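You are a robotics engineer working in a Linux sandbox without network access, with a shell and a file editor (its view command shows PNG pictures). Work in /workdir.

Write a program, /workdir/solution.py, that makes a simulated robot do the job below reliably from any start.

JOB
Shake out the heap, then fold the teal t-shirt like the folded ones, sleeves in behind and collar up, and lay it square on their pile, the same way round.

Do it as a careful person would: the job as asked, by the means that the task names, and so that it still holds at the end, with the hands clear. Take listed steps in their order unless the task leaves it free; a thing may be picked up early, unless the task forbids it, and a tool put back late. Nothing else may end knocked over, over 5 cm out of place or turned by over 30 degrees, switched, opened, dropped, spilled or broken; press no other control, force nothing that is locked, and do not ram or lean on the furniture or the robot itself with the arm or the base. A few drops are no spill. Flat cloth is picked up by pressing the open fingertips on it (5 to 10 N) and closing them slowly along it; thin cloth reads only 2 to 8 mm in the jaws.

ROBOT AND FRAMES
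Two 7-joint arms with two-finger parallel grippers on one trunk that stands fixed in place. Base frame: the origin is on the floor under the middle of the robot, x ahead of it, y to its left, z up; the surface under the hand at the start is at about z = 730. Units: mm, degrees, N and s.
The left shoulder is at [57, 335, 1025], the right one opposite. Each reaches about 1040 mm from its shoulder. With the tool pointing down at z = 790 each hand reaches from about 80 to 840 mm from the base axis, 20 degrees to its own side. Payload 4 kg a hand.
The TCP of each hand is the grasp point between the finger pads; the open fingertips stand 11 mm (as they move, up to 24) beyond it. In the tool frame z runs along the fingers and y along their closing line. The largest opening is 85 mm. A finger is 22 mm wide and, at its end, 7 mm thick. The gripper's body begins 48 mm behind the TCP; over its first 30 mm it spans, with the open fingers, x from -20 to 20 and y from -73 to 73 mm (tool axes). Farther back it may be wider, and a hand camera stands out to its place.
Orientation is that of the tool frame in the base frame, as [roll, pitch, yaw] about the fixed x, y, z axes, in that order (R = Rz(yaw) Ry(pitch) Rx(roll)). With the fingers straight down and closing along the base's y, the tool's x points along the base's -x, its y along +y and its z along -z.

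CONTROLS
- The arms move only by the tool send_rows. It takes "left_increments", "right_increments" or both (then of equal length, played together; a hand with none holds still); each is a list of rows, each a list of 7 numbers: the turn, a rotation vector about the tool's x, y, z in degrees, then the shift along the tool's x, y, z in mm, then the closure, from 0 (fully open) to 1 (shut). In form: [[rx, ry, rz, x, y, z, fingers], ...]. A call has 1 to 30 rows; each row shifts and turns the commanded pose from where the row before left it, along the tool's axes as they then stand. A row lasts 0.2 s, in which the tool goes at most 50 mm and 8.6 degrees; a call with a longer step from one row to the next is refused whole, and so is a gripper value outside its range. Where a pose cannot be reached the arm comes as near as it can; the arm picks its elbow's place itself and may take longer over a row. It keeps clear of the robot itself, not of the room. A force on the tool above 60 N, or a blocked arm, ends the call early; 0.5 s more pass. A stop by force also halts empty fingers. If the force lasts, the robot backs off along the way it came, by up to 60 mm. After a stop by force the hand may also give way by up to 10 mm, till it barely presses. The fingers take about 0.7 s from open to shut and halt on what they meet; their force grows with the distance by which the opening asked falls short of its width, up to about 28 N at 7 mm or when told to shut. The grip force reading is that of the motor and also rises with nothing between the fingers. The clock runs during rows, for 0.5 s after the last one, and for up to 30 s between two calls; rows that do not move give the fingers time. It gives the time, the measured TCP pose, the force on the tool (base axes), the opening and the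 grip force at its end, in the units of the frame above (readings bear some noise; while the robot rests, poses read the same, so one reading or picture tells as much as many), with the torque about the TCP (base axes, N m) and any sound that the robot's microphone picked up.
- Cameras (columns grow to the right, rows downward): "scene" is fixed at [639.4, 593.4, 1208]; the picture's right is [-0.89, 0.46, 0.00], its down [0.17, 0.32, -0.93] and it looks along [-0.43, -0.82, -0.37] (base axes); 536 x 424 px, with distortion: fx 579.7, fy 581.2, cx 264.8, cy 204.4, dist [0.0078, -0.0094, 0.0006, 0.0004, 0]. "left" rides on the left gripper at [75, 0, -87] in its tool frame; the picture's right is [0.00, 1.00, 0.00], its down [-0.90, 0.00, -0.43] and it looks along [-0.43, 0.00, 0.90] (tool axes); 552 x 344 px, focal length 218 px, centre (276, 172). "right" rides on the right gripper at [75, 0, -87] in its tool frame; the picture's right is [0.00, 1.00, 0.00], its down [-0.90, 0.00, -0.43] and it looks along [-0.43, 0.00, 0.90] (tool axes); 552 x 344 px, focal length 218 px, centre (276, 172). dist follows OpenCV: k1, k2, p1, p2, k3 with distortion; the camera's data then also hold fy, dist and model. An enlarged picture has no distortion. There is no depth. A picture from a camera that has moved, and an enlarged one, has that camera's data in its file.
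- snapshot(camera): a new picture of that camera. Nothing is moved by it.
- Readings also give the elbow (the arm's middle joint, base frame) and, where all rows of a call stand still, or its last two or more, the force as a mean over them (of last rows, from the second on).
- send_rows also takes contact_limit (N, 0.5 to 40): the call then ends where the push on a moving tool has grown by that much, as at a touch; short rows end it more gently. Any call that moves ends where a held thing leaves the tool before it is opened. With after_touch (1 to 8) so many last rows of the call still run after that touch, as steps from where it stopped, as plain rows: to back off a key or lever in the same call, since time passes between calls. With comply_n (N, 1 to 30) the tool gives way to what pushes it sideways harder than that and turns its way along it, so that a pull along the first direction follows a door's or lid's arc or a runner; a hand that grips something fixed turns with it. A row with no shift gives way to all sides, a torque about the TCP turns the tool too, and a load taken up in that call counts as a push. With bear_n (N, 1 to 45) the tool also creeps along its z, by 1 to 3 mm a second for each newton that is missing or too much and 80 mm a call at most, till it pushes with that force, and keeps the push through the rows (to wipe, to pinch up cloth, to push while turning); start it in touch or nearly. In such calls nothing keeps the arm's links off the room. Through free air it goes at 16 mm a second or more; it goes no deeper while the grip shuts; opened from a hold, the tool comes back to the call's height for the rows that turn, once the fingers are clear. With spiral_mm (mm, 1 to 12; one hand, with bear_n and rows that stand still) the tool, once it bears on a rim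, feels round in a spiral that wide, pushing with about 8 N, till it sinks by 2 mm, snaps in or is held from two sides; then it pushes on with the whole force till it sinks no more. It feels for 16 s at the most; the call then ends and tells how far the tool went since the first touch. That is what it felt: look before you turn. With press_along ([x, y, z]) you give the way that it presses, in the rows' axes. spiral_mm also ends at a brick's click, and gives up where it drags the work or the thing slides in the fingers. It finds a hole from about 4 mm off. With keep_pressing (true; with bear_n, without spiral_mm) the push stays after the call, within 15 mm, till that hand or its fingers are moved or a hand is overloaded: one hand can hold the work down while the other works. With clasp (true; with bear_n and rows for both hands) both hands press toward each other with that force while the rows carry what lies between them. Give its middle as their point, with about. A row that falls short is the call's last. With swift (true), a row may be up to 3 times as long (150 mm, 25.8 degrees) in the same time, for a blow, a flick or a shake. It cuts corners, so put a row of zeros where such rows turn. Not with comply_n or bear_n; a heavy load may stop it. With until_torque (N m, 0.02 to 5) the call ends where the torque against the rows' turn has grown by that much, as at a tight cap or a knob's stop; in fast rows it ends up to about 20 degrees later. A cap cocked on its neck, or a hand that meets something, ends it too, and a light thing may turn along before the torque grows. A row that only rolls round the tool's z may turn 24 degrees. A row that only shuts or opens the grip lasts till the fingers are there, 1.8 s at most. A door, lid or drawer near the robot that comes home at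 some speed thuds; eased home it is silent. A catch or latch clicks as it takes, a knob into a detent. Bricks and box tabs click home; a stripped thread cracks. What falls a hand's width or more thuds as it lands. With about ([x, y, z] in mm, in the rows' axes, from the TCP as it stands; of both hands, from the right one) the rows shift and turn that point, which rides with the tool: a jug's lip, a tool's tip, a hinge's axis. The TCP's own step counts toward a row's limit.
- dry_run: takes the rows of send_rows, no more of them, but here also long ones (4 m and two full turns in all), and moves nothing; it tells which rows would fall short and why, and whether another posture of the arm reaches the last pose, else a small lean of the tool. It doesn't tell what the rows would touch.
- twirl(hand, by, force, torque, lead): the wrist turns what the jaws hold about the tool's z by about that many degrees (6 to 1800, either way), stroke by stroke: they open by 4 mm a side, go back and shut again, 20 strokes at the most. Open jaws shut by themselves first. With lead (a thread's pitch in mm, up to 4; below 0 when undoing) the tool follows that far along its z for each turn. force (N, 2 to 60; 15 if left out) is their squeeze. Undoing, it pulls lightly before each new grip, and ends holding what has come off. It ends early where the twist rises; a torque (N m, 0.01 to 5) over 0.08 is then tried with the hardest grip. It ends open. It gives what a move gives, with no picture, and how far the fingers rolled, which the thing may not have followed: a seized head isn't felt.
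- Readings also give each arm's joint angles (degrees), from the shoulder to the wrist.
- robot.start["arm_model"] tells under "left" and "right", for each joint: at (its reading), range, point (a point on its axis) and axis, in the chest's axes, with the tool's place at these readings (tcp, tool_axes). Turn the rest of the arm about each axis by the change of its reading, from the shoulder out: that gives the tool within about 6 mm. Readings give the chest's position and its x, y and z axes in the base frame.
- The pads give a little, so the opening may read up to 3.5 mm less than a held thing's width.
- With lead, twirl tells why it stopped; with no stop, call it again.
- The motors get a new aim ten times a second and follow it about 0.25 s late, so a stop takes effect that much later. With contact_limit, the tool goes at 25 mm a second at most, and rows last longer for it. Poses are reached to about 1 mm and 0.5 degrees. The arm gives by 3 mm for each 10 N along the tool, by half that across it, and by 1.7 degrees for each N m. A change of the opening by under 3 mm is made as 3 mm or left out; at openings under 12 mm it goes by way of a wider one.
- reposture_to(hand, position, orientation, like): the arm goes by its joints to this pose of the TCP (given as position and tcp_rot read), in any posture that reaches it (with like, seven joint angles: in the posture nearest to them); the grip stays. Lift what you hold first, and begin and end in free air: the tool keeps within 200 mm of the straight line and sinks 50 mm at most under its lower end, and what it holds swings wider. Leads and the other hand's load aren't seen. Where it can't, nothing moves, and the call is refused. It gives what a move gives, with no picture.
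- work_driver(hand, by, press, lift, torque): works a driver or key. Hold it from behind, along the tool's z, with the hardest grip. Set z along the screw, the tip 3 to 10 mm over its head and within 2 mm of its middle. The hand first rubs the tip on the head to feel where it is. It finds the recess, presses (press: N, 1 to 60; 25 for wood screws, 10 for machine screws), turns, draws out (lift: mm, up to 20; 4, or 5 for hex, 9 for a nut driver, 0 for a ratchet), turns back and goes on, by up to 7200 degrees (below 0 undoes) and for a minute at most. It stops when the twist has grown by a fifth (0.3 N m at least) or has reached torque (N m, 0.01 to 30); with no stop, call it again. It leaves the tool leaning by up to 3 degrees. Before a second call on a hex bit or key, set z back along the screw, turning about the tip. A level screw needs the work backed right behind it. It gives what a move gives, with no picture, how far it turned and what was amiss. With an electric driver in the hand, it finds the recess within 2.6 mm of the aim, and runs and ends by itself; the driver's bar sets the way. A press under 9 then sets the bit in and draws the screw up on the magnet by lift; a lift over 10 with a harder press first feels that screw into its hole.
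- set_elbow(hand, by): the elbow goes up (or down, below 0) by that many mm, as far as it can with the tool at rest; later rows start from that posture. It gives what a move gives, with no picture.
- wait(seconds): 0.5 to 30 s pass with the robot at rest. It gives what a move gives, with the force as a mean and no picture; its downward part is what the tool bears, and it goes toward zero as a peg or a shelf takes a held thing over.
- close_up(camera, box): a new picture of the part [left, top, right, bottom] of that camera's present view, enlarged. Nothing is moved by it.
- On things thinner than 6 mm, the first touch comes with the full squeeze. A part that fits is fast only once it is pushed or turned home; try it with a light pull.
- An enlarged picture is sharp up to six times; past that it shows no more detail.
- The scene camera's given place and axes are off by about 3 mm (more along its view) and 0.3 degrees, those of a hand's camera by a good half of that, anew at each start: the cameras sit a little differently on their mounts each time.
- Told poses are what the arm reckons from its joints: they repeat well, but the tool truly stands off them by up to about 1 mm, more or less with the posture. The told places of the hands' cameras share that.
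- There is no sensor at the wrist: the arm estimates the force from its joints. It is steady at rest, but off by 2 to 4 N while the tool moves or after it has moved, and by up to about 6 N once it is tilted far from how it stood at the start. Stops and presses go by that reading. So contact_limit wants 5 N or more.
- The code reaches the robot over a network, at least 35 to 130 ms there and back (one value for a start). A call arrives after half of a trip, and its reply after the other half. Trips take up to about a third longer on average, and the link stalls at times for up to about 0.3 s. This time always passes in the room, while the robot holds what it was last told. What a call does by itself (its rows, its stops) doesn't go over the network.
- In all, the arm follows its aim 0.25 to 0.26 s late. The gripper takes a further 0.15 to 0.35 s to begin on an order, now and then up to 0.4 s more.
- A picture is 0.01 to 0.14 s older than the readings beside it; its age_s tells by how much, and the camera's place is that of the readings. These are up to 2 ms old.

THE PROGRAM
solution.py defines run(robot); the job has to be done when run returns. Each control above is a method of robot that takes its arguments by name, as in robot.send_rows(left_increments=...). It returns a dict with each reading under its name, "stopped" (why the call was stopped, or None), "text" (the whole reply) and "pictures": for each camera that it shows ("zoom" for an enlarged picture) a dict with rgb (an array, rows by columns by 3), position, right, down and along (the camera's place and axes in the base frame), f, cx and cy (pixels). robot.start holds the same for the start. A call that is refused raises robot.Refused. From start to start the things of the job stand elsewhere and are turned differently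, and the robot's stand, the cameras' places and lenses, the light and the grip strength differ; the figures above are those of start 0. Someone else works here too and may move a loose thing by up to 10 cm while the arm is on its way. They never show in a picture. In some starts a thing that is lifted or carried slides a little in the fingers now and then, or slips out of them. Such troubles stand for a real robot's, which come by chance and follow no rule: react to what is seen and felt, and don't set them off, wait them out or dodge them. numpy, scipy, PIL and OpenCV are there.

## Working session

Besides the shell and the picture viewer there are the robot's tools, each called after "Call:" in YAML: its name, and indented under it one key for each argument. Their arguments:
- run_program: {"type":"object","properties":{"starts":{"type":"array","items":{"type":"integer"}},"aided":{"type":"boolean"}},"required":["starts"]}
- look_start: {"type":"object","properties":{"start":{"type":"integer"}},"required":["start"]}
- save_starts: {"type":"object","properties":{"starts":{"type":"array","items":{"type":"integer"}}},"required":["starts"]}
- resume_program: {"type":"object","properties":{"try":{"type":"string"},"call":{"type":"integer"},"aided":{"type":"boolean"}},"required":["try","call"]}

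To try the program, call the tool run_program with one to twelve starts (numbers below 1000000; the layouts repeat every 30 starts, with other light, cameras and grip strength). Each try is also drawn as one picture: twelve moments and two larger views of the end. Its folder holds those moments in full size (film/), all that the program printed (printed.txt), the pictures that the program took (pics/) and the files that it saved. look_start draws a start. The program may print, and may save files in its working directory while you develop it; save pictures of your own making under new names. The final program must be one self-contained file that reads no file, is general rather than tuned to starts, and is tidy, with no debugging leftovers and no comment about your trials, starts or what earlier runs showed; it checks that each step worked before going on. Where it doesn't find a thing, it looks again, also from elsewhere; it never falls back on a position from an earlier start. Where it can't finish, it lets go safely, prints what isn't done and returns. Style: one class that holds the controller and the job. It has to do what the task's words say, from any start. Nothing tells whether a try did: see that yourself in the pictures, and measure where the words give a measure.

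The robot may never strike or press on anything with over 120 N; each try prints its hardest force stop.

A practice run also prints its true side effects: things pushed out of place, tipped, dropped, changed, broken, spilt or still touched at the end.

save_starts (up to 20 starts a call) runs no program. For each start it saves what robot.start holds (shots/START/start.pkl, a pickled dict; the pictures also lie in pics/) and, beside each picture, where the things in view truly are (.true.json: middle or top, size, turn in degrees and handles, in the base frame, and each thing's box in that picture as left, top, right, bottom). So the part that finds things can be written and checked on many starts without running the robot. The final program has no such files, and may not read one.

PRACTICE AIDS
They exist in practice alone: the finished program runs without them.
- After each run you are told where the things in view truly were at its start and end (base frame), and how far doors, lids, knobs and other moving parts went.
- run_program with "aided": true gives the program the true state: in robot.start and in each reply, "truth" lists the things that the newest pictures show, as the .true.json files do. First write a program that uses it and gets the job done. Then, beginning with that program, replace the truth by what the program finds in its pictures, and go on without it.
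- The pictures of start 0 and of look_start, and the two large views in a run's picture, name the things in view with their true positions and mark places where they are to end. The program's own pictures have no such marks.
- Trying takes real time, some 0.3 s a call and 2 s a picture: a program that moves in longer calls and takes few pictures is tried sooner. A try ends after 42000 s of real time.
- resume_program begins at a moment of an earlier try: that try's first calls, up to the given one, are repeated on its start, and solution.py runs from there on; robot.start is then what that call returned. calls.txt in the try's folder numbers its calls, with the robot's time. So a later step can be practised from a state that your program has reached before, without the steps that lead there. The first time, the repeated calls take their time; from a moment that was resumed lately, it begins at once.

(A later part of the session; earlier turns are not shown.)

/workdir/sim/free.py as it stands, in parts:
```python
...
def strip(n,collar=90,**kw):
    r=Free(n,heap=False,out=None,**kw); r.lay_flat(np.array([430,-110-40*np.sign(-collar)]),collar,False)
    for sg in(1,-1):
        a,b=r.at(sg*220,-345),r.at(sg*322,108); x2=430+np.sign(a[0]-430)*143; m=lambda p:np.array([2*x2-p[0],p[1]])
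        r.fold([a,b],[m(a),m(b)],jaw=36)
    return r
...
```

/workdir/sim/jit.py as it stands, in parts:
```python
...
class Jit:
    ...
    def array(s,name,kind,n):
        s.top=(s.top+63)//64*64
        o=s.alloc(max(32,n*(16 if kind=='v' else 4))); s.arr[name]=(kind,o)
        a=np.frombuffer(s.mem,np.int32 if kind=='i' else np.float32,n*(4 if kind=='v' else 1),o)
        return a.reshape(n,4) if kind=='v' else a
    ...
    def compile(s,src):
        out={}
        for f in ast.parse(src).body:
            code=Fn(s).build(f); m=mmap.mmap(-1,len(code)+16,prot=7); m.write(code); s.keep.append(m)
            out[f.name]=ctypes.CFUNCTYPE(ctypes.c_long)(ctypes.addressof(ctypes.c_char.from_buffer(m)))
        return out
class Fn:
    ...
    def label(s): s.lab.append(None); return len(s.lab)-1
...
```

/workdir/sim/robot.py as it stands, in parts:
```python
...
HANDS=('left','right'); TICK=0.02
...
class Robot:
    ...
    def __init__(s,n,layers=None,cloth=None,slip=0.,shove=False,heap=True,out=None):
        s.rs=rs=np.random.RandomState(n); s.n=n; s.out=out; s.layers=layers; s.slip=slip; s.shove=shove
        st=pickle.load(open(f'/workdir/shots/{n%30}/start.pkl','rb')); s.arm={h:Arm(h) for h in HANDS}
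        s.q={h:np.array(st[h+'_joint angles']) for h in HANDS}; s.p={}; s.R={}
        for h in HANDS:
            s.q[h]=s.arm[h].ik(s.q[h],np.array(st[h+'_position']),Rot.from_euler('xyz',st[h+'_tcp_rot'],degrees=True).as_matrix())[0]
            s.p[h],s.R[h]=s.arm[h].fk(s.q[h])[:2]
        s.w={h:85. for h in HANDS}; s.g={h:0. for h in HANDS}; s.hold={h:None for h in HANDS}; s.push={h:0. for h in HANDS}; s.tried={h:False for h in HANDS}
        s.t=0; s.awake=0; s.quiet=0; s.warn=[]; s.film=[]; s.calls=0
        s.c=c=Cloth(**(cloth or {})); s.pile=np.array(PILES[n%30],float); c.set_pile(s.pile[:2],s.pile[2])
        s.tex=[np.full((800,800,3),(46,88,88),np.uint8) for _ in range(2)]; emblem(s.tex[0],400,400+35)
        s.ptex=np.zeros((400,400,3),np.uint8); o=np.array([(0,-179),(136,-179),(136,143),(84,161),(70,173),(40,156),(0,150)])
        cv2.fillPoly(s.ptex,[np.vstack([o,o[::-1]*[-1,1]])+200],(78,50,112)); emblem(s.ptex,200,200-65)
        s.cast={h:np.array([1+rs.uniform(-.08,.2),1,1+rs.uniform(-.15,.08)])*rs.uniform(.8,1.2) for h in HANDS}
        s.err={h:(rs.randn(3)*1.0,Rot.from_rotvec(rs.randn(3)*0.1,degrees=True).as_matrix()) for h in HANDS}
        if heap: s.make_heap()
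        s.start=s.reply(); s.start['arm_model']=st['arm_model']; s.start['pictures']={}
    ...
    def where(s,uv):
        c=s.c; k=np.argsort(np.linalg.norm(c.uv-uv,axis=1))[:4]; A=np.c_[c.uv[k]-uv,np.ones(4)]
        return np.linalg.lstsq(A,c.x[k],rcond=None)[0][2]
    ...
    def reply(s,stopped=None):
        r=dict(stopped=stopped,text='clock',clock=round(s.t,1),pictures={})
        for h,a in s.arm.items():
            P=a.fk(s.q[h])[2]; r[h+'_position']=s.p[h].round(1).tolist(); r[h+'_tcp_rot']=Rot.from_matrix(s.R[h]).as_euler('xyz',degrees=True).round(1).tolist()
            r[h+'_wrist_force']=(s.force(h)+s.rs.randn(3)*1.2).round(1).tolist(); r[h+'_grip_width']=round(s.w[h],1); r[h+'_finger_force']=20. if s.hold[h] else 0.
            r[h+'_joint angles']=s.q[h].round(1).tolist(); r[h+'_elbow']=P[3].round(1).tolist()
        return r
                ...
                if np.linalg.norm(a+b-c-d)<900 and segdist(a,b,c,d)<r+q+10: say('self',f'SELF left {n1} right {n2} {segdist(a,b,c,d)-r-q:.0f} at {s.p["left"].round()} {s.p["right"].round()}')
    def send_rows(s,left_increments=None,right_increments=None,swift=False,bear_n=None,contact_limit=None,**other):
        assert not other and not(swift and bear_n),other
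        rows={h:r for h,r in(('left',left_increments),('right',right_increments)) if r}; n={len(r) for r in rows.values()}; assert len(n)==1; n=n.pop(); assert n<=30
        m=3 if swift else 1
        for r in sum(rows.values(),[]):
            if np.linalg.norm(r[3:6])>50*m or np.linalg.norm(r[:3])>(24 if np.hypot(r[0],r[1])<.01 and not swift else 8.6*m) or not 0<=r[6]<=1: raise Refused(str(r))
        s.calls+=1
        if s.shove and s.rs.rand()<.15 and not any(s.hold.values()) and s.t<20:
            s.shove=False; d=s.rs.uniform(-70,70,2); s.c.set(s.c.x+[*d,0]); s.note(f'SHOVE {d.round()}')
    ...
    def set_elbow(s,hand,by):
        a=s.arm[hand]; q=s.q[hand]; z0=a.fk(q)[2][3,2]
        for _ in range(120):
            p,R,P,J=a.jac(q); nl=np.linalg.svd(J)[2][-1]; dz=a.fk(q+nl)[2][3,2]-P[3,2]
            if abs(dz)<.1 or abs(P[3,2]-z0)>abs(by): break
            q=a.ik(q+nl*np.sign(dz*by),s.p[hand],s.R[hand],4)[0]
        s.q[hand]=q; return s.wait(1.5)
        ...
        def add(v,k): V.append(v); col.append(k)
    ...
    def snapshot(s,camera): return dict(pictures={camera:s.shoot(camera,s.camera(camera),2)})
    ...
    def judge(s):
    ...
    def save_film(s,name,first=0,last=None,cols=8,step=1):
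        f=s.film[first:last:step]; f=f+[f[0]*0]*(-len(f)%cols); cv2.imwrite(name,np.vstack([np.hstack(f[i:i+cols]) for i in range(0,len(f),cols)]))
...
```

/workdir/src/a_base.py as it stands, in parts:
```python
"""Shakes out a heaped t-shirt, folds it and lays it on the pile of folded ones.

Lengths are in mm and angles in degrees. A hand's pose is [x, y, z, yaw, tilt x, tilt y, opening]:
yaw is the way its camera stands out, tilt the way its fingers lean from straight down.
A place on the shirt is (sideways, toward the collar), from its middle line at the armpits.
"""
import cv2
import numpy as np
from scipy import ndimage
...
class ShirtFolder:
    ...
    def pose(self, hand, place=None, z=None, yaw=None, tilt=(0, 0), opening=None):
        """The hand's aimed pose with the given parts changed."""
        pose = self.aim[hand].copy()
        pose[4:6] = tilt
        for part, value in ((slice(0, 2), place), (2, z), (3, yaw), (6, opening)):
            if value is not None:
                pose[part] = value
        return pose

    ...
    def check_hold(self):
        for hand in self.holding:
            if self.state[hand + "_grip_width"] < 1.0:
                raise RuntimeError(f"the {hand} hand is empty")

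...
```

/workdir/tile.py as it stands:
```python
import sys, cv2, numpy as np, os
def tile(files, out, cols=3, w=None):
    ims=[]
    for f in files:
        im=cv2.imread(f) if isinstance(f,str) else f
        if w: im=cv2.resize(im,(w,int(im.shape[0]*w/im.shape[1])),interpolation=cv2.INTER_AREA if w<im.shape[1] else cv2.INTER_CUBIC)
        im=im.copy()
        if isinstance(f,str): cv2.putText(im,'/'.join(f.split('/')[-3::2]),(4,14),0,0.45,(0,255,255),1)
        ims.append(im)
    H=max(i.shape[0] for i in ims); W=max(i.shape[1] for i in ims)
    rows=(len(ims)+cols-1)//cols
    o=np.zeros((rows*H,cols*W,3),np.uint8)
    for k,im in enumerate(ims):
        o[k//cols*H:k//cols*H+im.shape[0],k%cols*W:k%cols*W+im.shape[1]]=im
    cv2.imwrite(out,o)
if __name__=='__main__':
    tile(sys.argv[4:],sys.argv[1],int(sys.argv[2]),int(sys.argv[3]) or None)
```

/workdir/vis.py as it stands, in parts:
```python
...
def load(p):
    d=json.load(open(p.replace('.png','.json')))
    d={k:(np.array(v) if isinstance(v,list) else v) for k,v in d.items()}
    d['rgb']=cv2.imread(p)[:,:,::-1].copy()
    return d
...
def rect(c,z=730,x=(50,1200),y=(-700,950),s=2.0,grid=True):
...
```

View /workdir/tmp/a.png

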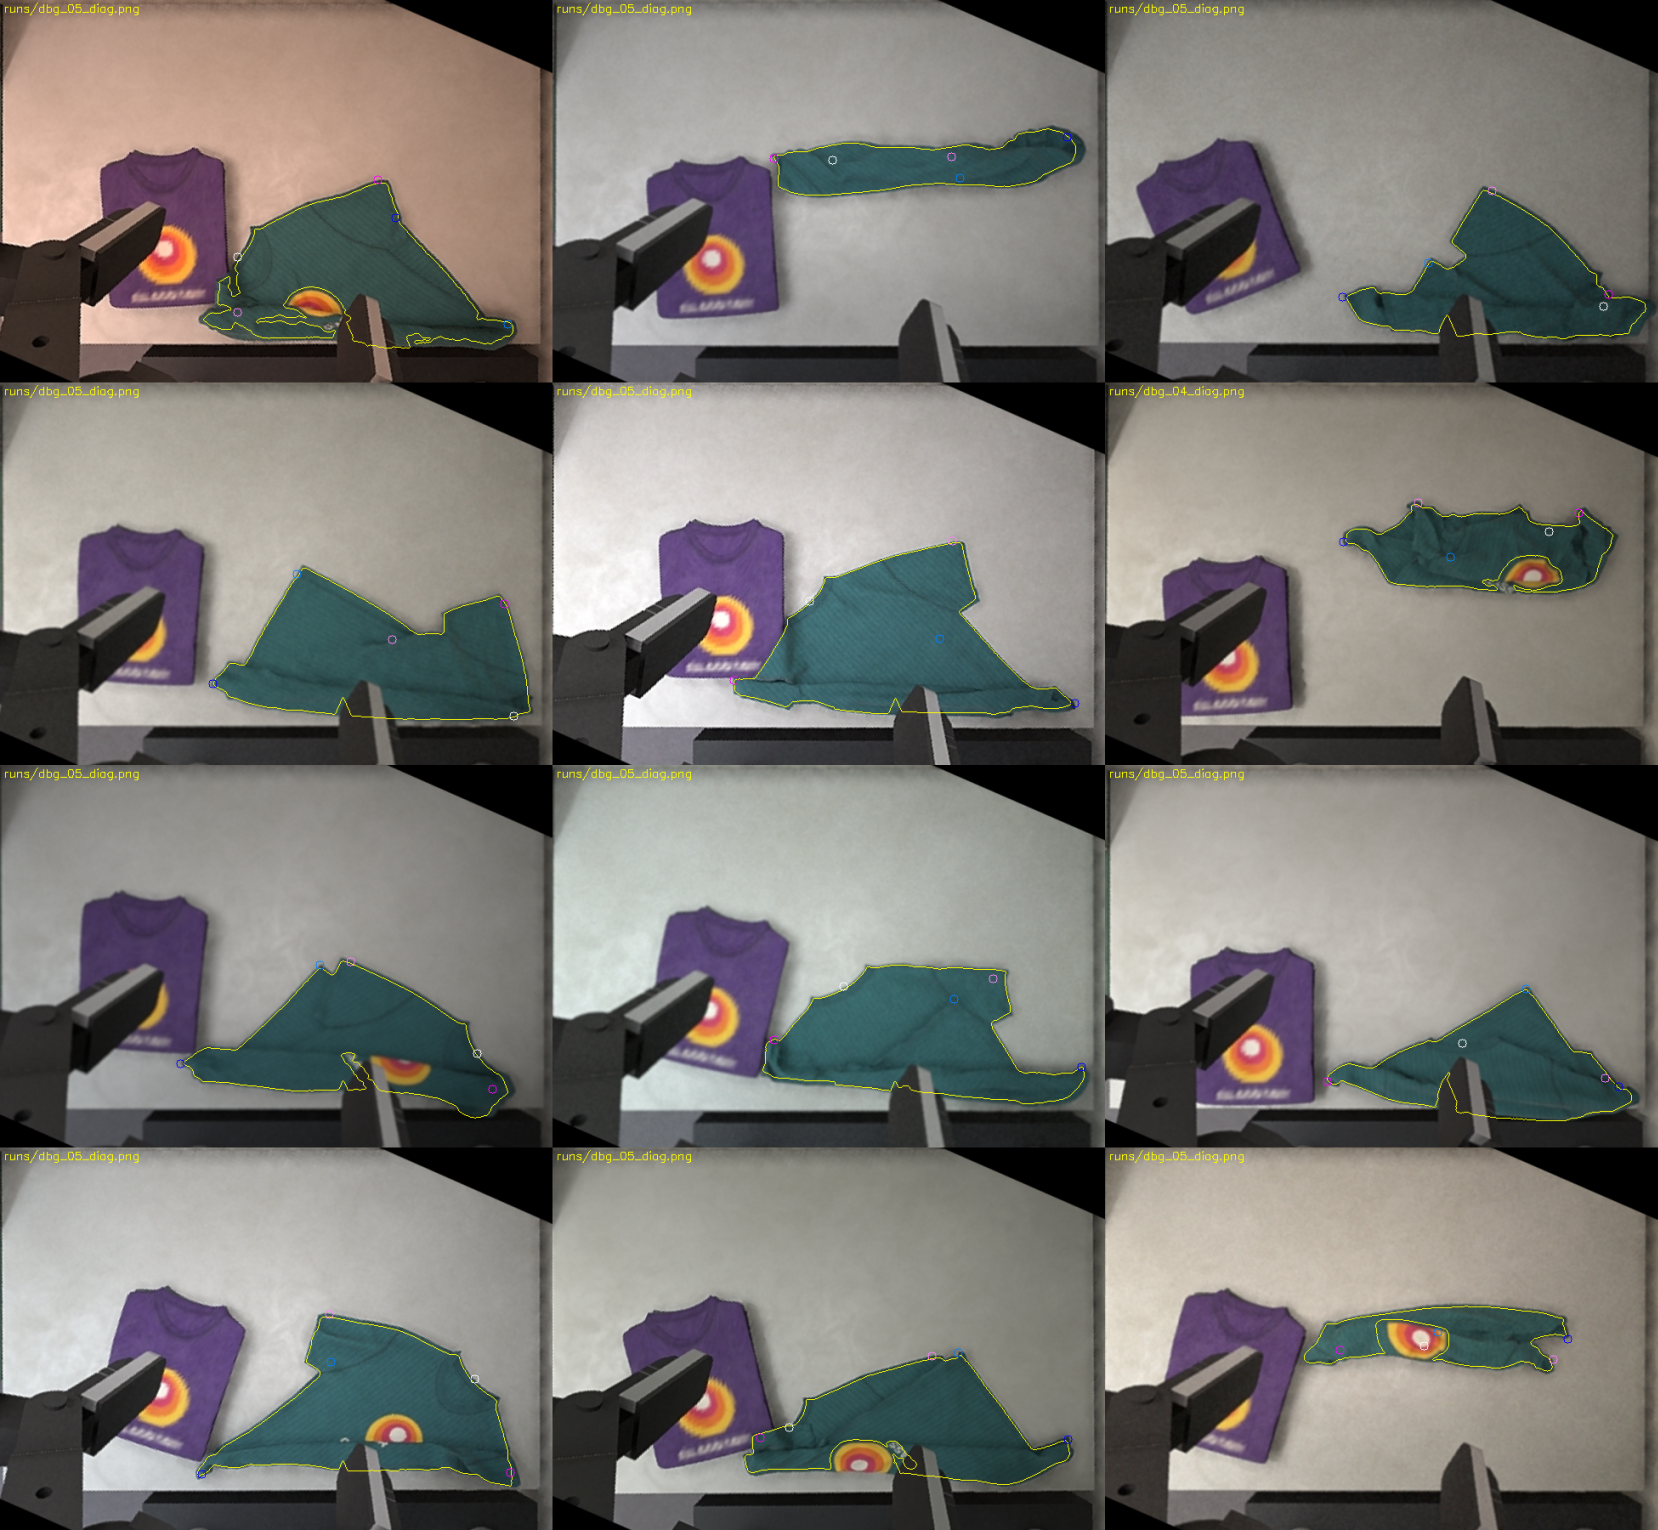

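```bash
cd /workdir; cat > tmp/col.py <<'E'
import sys,glob,pickle; sys.path.insert(0,'/workdir')
from vis import *
ims=[]
for d in sorted(glob.glob('runs/006_start*')):
    f=sorted(glob.glob(d+'/pics/*_left.png'))[-1]; c=load(f)
    im=rect(c,733,(190,1000),(-480,780),2,False)[:,:,::-1].astype('f4'); s=im.sum(2); w=np.median(im[s>np.percentile(s,55)],0); n=cv2.GaussianBlur(im,(0,0),1)/w
    r,g,b=n.transpose(2,0,1); t=(g-r)/(g+r+.1)>.15; p=(b-g)/(b+g+.1)>.15; k=(r-b)/(r+b+.1)>.3; tab=(s>.6*np.median(s))&~k
    print(d,w,'teal',np.median(n[t],0).round(2),np.percentile((g-r)[t],[2,20,50,90]).round(2),'purple',np.median(n[p],0).round(2),'ink',np.median(n[k],0).round(2),'table g-r',np.percentile((g-r)[tab],[1,50,97]).round(3),'b-g',np.percentile((b-g)[tab],[1,50,97]).round(3))
    ims.append(np.dstack([(b-g)*600,(g-r)*900,(r-b)*200]).clip(0,255).astype('u1'))
from tile import tile
tile(ims,'tmp/a.png',3,520)
E
python3 tmp/col.py; grep -h -B1 -A1 "stretch" runs/006_start*/printed.txt | cut -c1-260 | head -40; cat runs/006_start0/pics/063_left.json
```

```text
runs/006_start0 [195. 160. 141.] teal [0.29 0.48 0.51] [0.1  0.16 0.19 0.22] purple [0.5  0.38 0.66] ink [1.22 0.78 0.41] table g-r [-0.136 -0.003  0.022] b-g [-0.026 -0.003  0.282]
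runs/006_start1 [168. 166. 163.] teal [0.3  0.5  0.53] [0.12 0.16 0.2  0.23] purple [0.49 0.37 0.64] ink [1.24 0.8  0.43] table g-r [-0.12  -0.001  0.013] b-g [-0.019 -0.002  0.036]
runs/006_start10 [149. 146. 140.] teal [0.25 0.43 0.46] [0.11 0.15 0.18 0.21] purple [0.49 0.37 0.65] ink [1.22 0.92 0.42] table g-r [-0.122  0.     0.018] b-g [-0.026 -0.003  0.264]
runs/006_start12 [178. 173. 163.] teal [0.27 0.46 0.49] [0.13 0.17 0.19 0.22] purple [0.49 0.38 0.65] ink [1.26 0.95 0.44] table g-r [-0.125 -0.003  0.014] b-g [-0.022 -0.002  0.278]
runs/006_start15 [206. 202. 199.] teal [0.28 0.49 0.52] [0.12 0.17 0.2  0.23] purple [0.5  0.39 0.67] ink [1.22 0.85 0.47] table g-r [-0.132 -0.     0.211] b-g [-0.018 -0.001  0.291]
runs/006_start19 [165. 158. 146.] teal [0.23 0.4  0.43] [0.1  0.14 0.17 0.2 ] purple [0.51 0.39 0.67] ink [1.24 0.73 0.41] table g-r [-0.131 -0.001  0.013] b-g [-0.026  0.001  0.275]
runs/006_start2 [151. 150. 147.] teal [0.27 0.47 0.5 ] [0.11 0.17 0.2  0.22] purple [0.48 0.36 0.64] ink [1.03 0.74 0.35] table g-r [-0.118 -0.007  0.021] b-g [-0.022 -0.006  0.049]
runs/006_start22 [185. 191. 185.] teal [0.27 0.47 0.5 ] [0.13 0.17 0.2  0.23] purple [0.49 0.37 0.64] ink [1.23 0.85 0.44] table g-r [-0.123 -0.001  0.024] b-g [-0.026 -0.005  0.27 ]
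runs/006_start3 [180. 176. 169.] teal [0.25 0.43 0.45] [0.12 0.15 0.18 0.2 ] purple [0.49 0.38 0.65] ink [1.25 0.8  0.44] table g-r [-0.125 -0.001  0.017] b-g [-0.025 -0.005  0.27 ]
runs/006_start5 [192. 191. 188.] teal [0.27 0.47 0.5 ] [0.12 0.17 0.2  0.22] purple [0.49 0.38 0.66] ink [1.16 0.77 0.42] table g-r [-0.128 -0.002  0.027] b-g [-0.02   0.     0.284]
runs/006_start6 [160. 160. 152.] teal [0.26 0.44 0.47] [0.12 0.16 0.19 0.21] purple [0.49 0.37 0.65] ink [1.19 0.79 0.41] table g-r [-0.126 -0.001  0.012] b-g [-0.024 -0.006  0.276]
runs/006_start9 [190. 181. 168.] teal [0.28 0.46 0.48] [0.12 0.15 0.18 0.22] purple [0.5  0.38 0.66] ink [1.12 0.77 0.43] table g-r [-0.129 -0.004  0.025] b-g [-0.027 -0.003  0.276]
[  5514 c 110.7] move both up | l [562.0, 318.6, 1345.5] F[-1.6, -0.3, -1.6] w6.4 g10.0 r [559.8, -338.7, 1350.4] F[1.1, 1.1, -0.3] w4.0 g27.2 
[  5597 c 114.5] move stretch | l [561.6, 314.0, 1345.1] F[-1.2, -2.5, -2.0] w6.8 g11.3 r [560.1, -401.9, 1349.4] F[1.7, 4.3, -1.2] w4.0 g27.7 stopped in row 6 (right hand): the force on the tool changed by as much as was asked; the commanded pose now lies on 
     !! stopped in row 6 (right hand): the force on the tool changed by as much as was asked; the commanded pose now lies on the row's line, as far along as the tool got
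--
[  4932 c 100.2] move both up | l [558.3, 305.3, 1345.5] F[-1.3, -1.9, -2.3] w4.8 g38.4 r [562.4, -341.3, 1349.7] F[0.8, -0.1, 1.1] w7.7 g6.5 
[  5038 c 102.8] move stretch | l [558.3, 302.0, 1345.3] F[-1.1, -3.6, -1.6] w4.8 g38.4 r [560.5, -380.9, 1349.6] F[1.5, 1.3, -1.4] w8.3 g9.4 stopped in row 3 (right hand): the force on the tool changed by as much as was asked; the commanded pose now lies on t
     !! stopped in row 3 (right hand): the force on the tool changed by as much as was asked; the commanded pose now lies on the row's line, as far along as the tool got
--
[  4904 c  98.5] move both up | l [560.2, 299.4, 1346.5] F[0.3, -1.4, 0.3] w6.7 g3.9 r [561.6, -340.6, 1349.2] F[-0.6, 3.8, -0.2] w4.4 g24.5 
[  5089 c 102.7] move stretch | l [559.8, 292.9, 1346.2] F[1.3, -7.7, -1.4] w8.0 g6.9 r [560.7, -416.1, 1349.4] F[2.2, 8.1, -0.6] w4.8 g24.5 stopped in row 5 (right hand): the force on the tool changed by as much as was asked; the commanded pose now lies on th
     !! stopped in row 5 (right hand): the force on the tool changed by as much as was asked; the commanded pose now lies on the row's line, as far along as the tool got
--
[  4320 c  92.6] move both up | l [562.4, 305.0, 1345.3] F[1.5, -2.4, -0.9] w5.6 g12.8 r [560.1, -340.3, 1349.8] F[1.9, 3.4, -2.5] w5.3 g19.8 
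[  4485 c  96.4] move stretch | l [562.5, 301.4, 1344.7] F[1.3, -7.6, -0.3] w6.7 g15.0 r [560.7, -417.7, 1350.1] F[0.6, 6.9, -2.6] w5.9 g20.3 
   truth span 719.1225278073271 {'name': 'teal t-shirt', 'centre': [575.0, -113.0, 1221.0], 'corners': [[549.0, 304.0, 1338.0], [545.0, -419.0, 1316.0], [616.0, -430.0, 1256.0], [591.0, 302.0, 1310.0]], 'top_z': 1351.0, 'own_corners': [[554.0, 300.0, 1320.0], 
--
[  4463 c  91.3] move both up | l [558.7, 335.5, 1346.3] F[0.7, -2.6, -0.3] w5.6 g31.4 r [560.6, -340.5, 1350.5] F[-1.3, 0.3, -0.6] w3.6 g31.1 
[  4610 c  95.1] move stretch | l [558.7, 333.6, 1345.9] F[-0.8, -7.4, -0.5] w6.0 g32.7 r [560.3, -418.0, 1349.6] F[-0.3, 3.1, -1.0] w3.6 g32.0 
   truth span 751.6108101936799 {'name': 'teal t-shirt', 'centre': [568.0, -16.0, 1214.0], 'corners': [[531.0, 335.0, 1330.0], [544.0, -421.0, 1324.0], [603.0, -424.0, 1344.0], [594.0, 334.0, 1346.0]], 'top_z': 1360.0, 'own_corners': [[603.0, -424.0, 1344.0], 
--
[  3714 c  73.0] move both up | l [561.2, 348.1, 1347.8] F[-2.0, -9.4, -3.4] w5.2 g22.1 r [561.2, -337.0, 1349.9] F[0.6, 8.9, -0.7] w5.5 g21.8 
[  3829 c  75.3] move stretch | l [559.8, 340.2, 1349.6] F[0.7, -11.5, -4.3] w5.5 g21.5 r [560.9, -360.7, 1351.2] F[2.1, 10.2, 0.3] w6.3 g21.9 stopped in row 3 (right hand): the force on the tool changed by as much as was asked; the commanded pose now lies on 
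     !! stopped in row 3 (right hand): the force on the tool changed by as much as was asked; the commanded pose now lies on the row's line, as far along as the tool got
--
[  4817 c  98.6] move both up | l [559.4, 322.0, 1345.7] F[2.7, -4.5, -1.5] w5.3 g38.6 r [562.5, -338.9, 1348.9] F[-0.5, 1.1, -0.7] w4.8 g38.1 
[  4949 c 101.8] move stretch | l [559.3, 317.2, 1344.5] F[2.0, -5.6, -1.0] w5.3 g38.1 r [560.9, -391.2, 1349.7] F[1.0, 5.4, -0.2] w5.3 g37.5 stopped in row 5 (right hand): the force on the tool changed by as much as was asked; the commanded pose now lies on t
     !! stopped in row 5 (right hand): the force on the tool changed by as much as was asked; the commanded pose now lies on the row's line, as far along as the tool got
--
[  4724 c 105.8] move both up | l [562.4, 315.9, 1344.9] F[-0.5, -1.2, 2.5] w4.7 g20.9 r [559.8, -339.0, 1348.8] F[-2.8, -1.7, 0.2] w4.7 g21.0 
[  4879 c 109.6] move stretch | l [562.0, 313.7, 1344.9] F[-1.0, -4.7, 2.6] w4.7 g21.7 r [559.3, -418.7, 1349.6] F[-2.0, 2.6, 0.7] w5.8 g20.8 
   truth span 732.4200570710772 {'name': 'teal t-shirt', 'centre': [561.0, -60.0, 1224.0], 'corners': [[542.0, 316.0, 1320.0], [532.0, -417.0, 1348.0], [601.0, -432.0, 1348.0], [593.0, 317.0, 1325.0]], 'top_z': 1381.0, 'own_corners': [[601.0, -432.0, 1348.0], 
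--
[  4766 c  91.1] move both up | l [562.3, 254.3, 1345.4] F[-1.9, -1.5, -0.3] w8.1 g3.6 r [561.2, -339.2, 1349.3] F[-0.4, 0.3, -0.9] w8.7 g21.8 
[  4921 c  94.3] move stretch | l [561.9, 249.2, 1344.1] F[-0.6, -3.6, -1.6] w6.4 g20.8 r [560.5, -391.4, 1350.0] F[0.3, 3.3, 0.2] w9.3 g23.1 stopped in row 5 (right hand): the force on the tool changed by as much as was asked; the commanded pose now lies on t
     !! stopped in row 5 (right hand): the force on the tool changed by as much as was asked; the commanded pose now lies on the row's line, as far along as the tool got
--
[  4846 c 102.2] move both up | l [558.0, 310.0, 1347.7] F[0.4, -2.8, -1.1] w4.8 g25.5 r [560.4, -339.8, 1349.9] F[0.8, 2.0, -0.7] w4.0 g25.3 
[  4980 c 106.0] move stretch | l [558.1, 306.9, 1347.4] F[0.5, -5.5, -0.9] w5.5 g25.8 r [560.1, -417.8, 1349.4] F[-0.2, 6.2, 0.9] w4.4 g25.7 
   truth span 724.7055195043018 {'name': 'teal t-shirt', 'centre': [580.0, -87.0, 1216.0], 'corners': [[536.0, 315.0, 1315.0], [547.0, -418.0, 1323.0], [591.0, -448.0, 1291.0], [598.0, 305.0, 1338.0]], 'top_z': 1354.0, 'own_corners': [[546.0, 307.0, 1309.0], [
--
{"position": [508.1, 137.0, 1441.2], "right": [-0.3994, -0.9168, -0.0001], "down": [-0.9168, 0.3994, 0.0099], "along": [-0.009, 0.0041, -1.0], "f": 217.5, "cx": 276.0, "cy": 172.0, "age_s": 0.024}
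```

View /workdir/tmp/a.png

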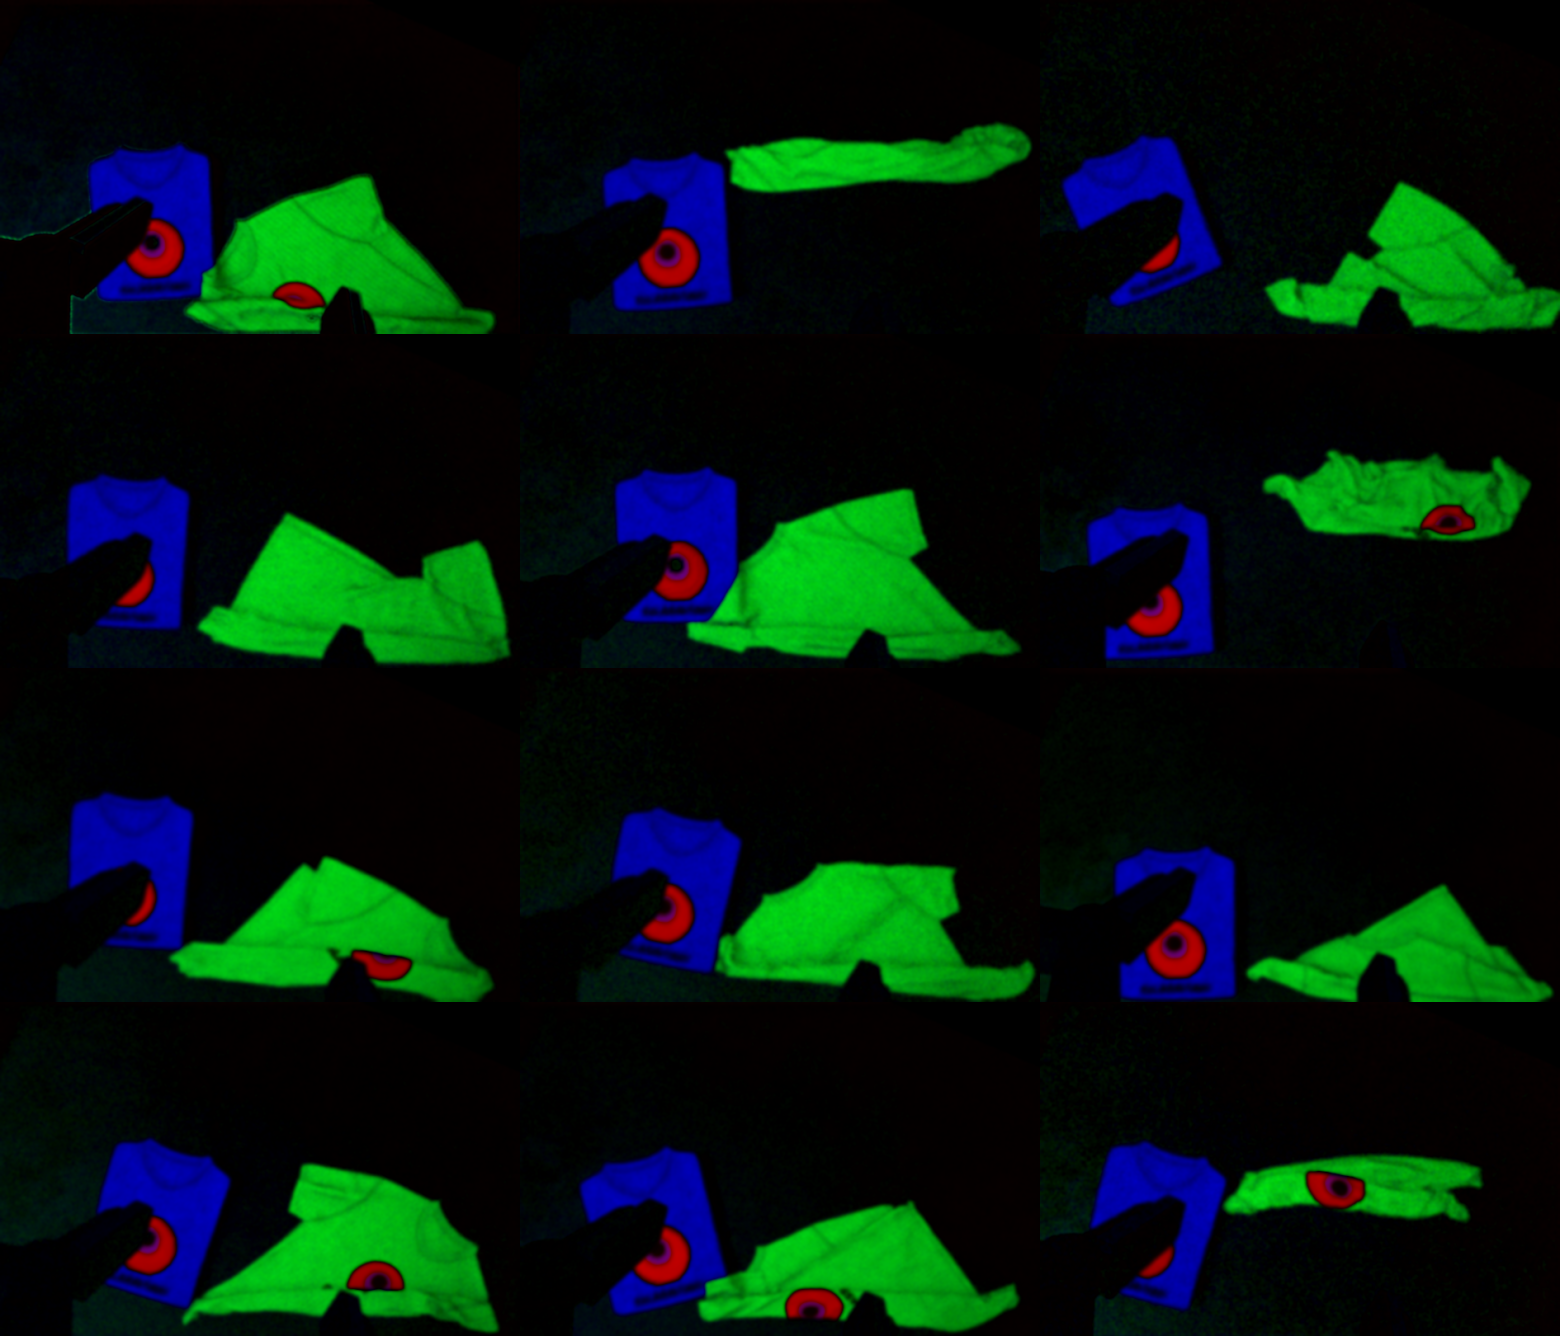

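```bash
cd /workdir; cat > src/main.py <<'E'
"""Shakes out a heaped t-shirt, folds it and lays it on the pile of folded ones.

Lengths are in mm and angles in degrees. A place on the table is the complex number x + iy.
A place on a shirt is counted from its middle line at the armpits: real toward the collar,
imaginary to the side. A placement (origin, axis) turns the second into the first.
A hand's pose is [x, y, z, yaw, tilt x, tilt y, opening]: yaw is the way its camera stands out,
tilt the way its fingers lean from straight down.
"""
import cv2
import numpy as np
from scipy import ndimage
from scipy.interpolate import PchipInterpolator, interp1d
from scipy.spatial.distance import cdist
from scipy.spatial.transform import Rotation

LEFT, RIGHT = HANDS = ("left", "right")
SIDE = {LEFT: 1, RIGHT: -1}
SHOULDER = {LEFT: np.array([57.0, 335.0, 1025.0]), RIGHT: np.array([57.0, -335.0, 1025.0])}
UPPER_ARM, FOREARM, HAND = 421.0, 314.0, 310.0
JAW = 40.0
FINGERS_IN_VIEW = np.array([(0, 325), (50, 264), (108, 254), (135, 234), (174, 193), (213, 193),
                            (213, 242), (190, 298), (276, 298), (276, 344), (0, 344)])

TABLE, PILE_TOP = 730.0, 766.0
TOUCH = 25.0
CELL = 2.0
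GRID = (110 + CELL * np.arange(445))[:, None] + 1j * (-540 + CELL * np.arange(665))

HEM, CUFF, COLLAR = -360 + 230j, 116 + 345j, 282 + 70j
HALF_OUTLINE = np.array([HEM, 230j, -7 + 279j, CUFF, 222 + 174j, 250 + 136j, 268 + 84j, COLLAR, 264 + 40j])
PRINT = 35.0
HALF_WIDTH, LENGTH = 139.0, 356.0
CREASE = COLLAR.real - LENGTH


def toward(angle):
    return np.exp(1j * np.radians(angle))


def heading(way):
    return np.angle(way, deg=True)


def unit(way):
    return way / (np.abs(way) + 1e-9)


def dot(a, b):
    return (a * np.conj(b)).real


def flat(point):
    return complex(point[0], point[1])


def wrap(angle, period=360.0):
    return (angle + period / 2) % period - period / 2


def on_side(place, side):
    return complex(place.real, side * place.imag)


def outline(low=-np.inf, high=np.inf, end=-np.inf):
    """Points and outward normals round the shirt, folded in at two sides and at the hem's end."""
    corners = np.r_[HALF_OUTLINE, HALF_OUTLINE[::-1].conj(), HEM]
    corners = np.maximum(corners.real, end) + 1j * np.clip(corners.imag, low, high)
    walked = np.r_[0, np.cumsum(np.abs(np.diff(corners)) + 1e-6)]
    points = np.interp(np.arange(3, walked[-1], 6), walked, corners)
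    return points, 1j * unit(np.roll(points, -1) - np.roll(points, 1))


def cell(places):
    index = (np.asarray(places) - GRID[0, 0]) / CELL
    return np.array([index.real, index.imag])


def sample(field, places):
    return ndimage.map_coordinates(field, cell(np.atleast_1d(places)), order=1, mode="nearest")


def signed_distance(mask):
    """Distance to the edge of a region, below zero inside it."""
    steps = ndimage.distance_transform_edt(~mask) - ndimage.distance_transform_edt(mask)
    return ndimage.gaussian_filter(CELL * (steps - 0.5 * np.sign(steps)), 1)


def slope(field, places):
    return unit(sum(way * (sample(field, places + 4 * way) - sample(field, places - 4 * way)) for way in (1, 1j)))


def largest(mask):
    labels, count = ndimage.label(mask)
    return labels == 1 + np.argmax(np.bincount(labels.ravel())[1:]) if count else mask


def enclosed(places):
    corners = np.round(cell(places)[::-1].T).astype(np.int32)
    return cv2.fillPoly(np.zeros(GRID.shape, np.uint8), [corners], 1) > 0


class ShirtFolder:
    def __init__(self, robot):
        self.robot = robot
        self.state = robot.start
        self.aim = {hand: self.start_pose(hand) for hand in HANDS}
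        self.queue = []
        self.twist = {}
        self.pictures = []
        self.shirt = self.distance = self.ink = None
        self.pile = self.placement = None

    # ------------------------------------------------------------------ arms

    def position(self, hand):
        return np.array(self.state[hand + "_position"], float)

    def rotation(self, hand):
        return Rotation.from_euler("xyz", self.state[hand + "_tcp_rot"], degrees=True)

    @staticmethod
    def outward(hand, place):
        return place - flat(SHOULDER[hand])

    def start_pose(self, hand):
        position = self.position(hand)
        near = heading(self.outward(hand, flat(position))) - SIDE[hand] * self.state[hand + "_joint angles"][6]
        yaw = heading(flat(self.rotation(hand).apply([1, 0, 0])))
        return np.array([*position, near + wrap(yaw - near), 0, 0, 85])

    def lean_range(self, hand, place, z):
        """The least and the greatest outward lean of the fingers with which the arm reaches a point."""
        lean = np.arange(-40.0, 130.0, 0.25)
        out = abs(self.outward(hand, place)) - HAND * np.sin(np.radians(lean))
        up = z - SHOULDER[hand][2] + HAND * np.cos(np.radians(lean))
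        span = np.hypot(out, up)
        bend = np.arccos(np.clip((FOREARM ** 2 + span ** 2 - UPPER_ARM ** 2) / (2 * FOREARM * span), -1, 1))
        wrist = np.degrees(np.arctan2(up, out) - bend) - lean + 90
        excess = np.maximum.reduce([span - 718, 275 - span, 170 - out, 3 * (wrist - 105), 0 * lean])
        best = np.flatnonzero(excess <= excess.min())
        return lean[best[0]], lean[best[-1]]

    def frame(self, hand, pose):
        out, tilt = unit(self.outward(hand, flat(pose))), flat(pose[4:6])
        tilt += out * (np.clip(dot(tilt, out), *self.lean_range(hand, flat(pose), pose[2])) - dot(tilt, out))
        return (Rotation.from_rotvec([tilt.imag, -tilt.real, 0], degrees=True)
                * Rotation.from_euler("xz", [180, pose[3]], degrees=True))

    def joints(self, hand, pose):
        """Where foot, shoulder, elbow, wrist and TCP are when the elbow is at its highest."""
        shoulder, wrist = SHOULDER[hand], pose[:3] - self.frame(hand, pose).apply([0, 0, HAND])
        span = np.linalg.norm(wrist - shoulder)
        way = (wrist - shoulder) / span
        along = min((UPPER_ARM ** 2 + span ** 2 - FOREARM ** 2) / (2 * span), UPPER_ARM)
        up = ([0, 0, 1] - way[2] * way) / np.hypot(way[0], way[1])
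        elbow = shoulder + along * way + np.sqrt(UPPER_ARM ** 2 - along ** 2) * up
        return np.array([[*shoulder[:2], TABLE], shoulder, elbow, wrist, pose[:3]])

    def reaches(self, places):
        """Whether both hands can pinch at these places without the arms meeting."""
        if any(not 200 < abs(self.outward(hand, place)) < 900 for hand, place in places.items()):
            return False
        arms = [interp1d(range(5), self.joints(hand, self.pose(hand, place, TABLE + 80)), axis=0)(np.linspace(0, 4, 33))
                for hand, place in places.items()]
        return cdist(*arms).min() > 135

    def pose(self, hand, place=None, z=None, yaw=None, tilt=0j, opening=None):
        """The hand's aimed pose with the given parts changed."""
        place = flat(self.aim[hand]) if place is None else place
        given = [place.real, place.imag, z, yaw, tilt.real, tilt.imag, opening]
        return np.array([old if new is None else new for old, new in zip(self.aim[hand], given)], float)

    def pair(self, middle, line, span, z):
        """Poses of the two holding hands, the left one lying toward the heading line from the right one."""
        return {hand: self.pose(hand, middle + SIDE[hand] * span / 2 * toward(line), z, line + self.twist[hand])
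                for hand in HANDS}

    def held_line(self):
        left, right = flat(self.aim[LEFT]), flat(self.aim[RIGHT])
        return (left + right) / 2, 90 + wrap(heading(left - right) - 90), abs(left - right)

    def glide(self, *stops, speed=600.0, ease=True):
        """Queues one even move through the stops, each a dict of poses by hand."""
        keys = [self.aim]
        for stop in stops:
            keys.append({**keys[-1], **stop})
        ways = {hand: interp1d(np.linspace(0, 1, len(keys)), [key[hand] for key in keys], axis=0) for hand in HANDS}
        share = np.linspace(0, 1, len(stops) * max(3, 24 // len(stops)) + 1)
        cost = np.full(len(share) - 1, 1e-4)
        for hand, way in ways.items():
            poses = way(share)
            frames = Rotation.concatenate([self.frame(hand, pose) for pose in poses])
            turns = np.degrees((frames[:-1].inv() * frames[1:]).magnitude())
            shifts = np.linalg.norm(np.diff(poses[:, :3], axis=0), axis=1)
            cost = np.maximum.reduce([cost, turns / (20 if speed > 200 else 7), shifts / (speed * 0.2)])
        total = np.r_[0, np.cumsum(cost)]
        rows = np.ones(max(1, int(np.ceil(total[-1] + ease - 0.05))))
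        rows[[0, -1]] = 0.5 if ease else 1.0
        for at in np.interp(np.cumsum(rows) / rows.sum() * total[-1], total, share):
            self.queue.append({hand: way(at) for hand, way in ways.items()})
        self.aim = keys[-1]

    def pause(self, rows):
        self.queue += [{hand: pose.copy() for hand, pose in self.aim.items()}] * rows

    def increments(self, hand, poses):
        position, frame, rows = self.position(hand), self.rotation(hand), []
        for pose in poses:
            turn = (frame.inv() * self.frame(hand, pose)).as_rotvec(degrees=True)
            shift = frame.inv().apply(pose[:3] - position)
            turn *= min(1, 25 / max(np.linalg.norm(turn), 1e-9))
            shift *= min(1, 148 / max(np.linalg.norm(shift), 1e-9))
            rows.append([float(value) for value in (*turn, *shift, np.clip(1 - pose[6] / 85, 0, 1))])
            position, frame = position + frame.apply(shift), frame * Rotation.from_rotvec(turn, degrees=True)
        return rows

    def send(self, hands=HANDS, **options):
        """Plays the queued rows. A stop that was not asked for or a lost hold raises RuntimeError."""
        while self.queue:
            batch, self.queue = self.queue[:30], self.queue[30:]
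            rows = {hand + "_increments": self.increments(hand, [row[hand] for row in batch]) for hand in hands}
            steps = np.concatenate(list(rows.values()))
            if np.linalg.norm(steps[:, :3], axis=1).max() > 8.5 or np.linalg.norm(steps[:, 3:6], axis=1).max() > 49.5:
                rows["swift"] = True
            self.state = self.robot.send_rows(**rows, **options)
            if self.state["stopped"]:
                self.queue = []
                self.aim = dict(min(batch, key=lambda row: sum(np.linalg.norm(row[hand][:3] - self.position(hand)) for hand in hands)))
                self.settle()
                if "contact_limit" not in options:
                    raise RuntimeError(self.state["stopped"])
        self.check_hold()

    def settle(self):
        """Takes the places where the hands are as their aims."""
        self.aim = {hand: np.r_[self.position(hand), self.aim[hand][3:]] for hand in HANDS}

    def check_hold(self):
        for hand in self.twist:
            if self.state[hand + "_grip_width"] < 1.0:
                raise RuntimeError(f"the {hand} hand is empty")

    # ------------------------------------------------------------------ gripping

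    def level_grip(self, hand, place, yaw):
        """The nearest yaw, and the tilt, with which both fingertips reach the table at a place."""
        out = heading(self.outward(hand, place))
        lean = np.clip(0, *self.lean_range(hand, place, TABLE + 50))
        limit = max(55 - 1.5 * abs(lean), 0) if lean else 90
        off = np.clip(wrap(yaw - out, 180), -limit, limit)
        return yaw + off - wrap(yaw - out, 180), toward(out + off) * lean / np.cos(np.radians(off))

    def grip_near(self, hand, place, yaw):
        """The place nearest to the given one where both fingertips come down on the shirt, and the yaw there."""
        yaw = self.level_grip(hand, place, yaw)[0]
        spots = GRID[self.shirt & (np.abs(GRID - place) < 120)]
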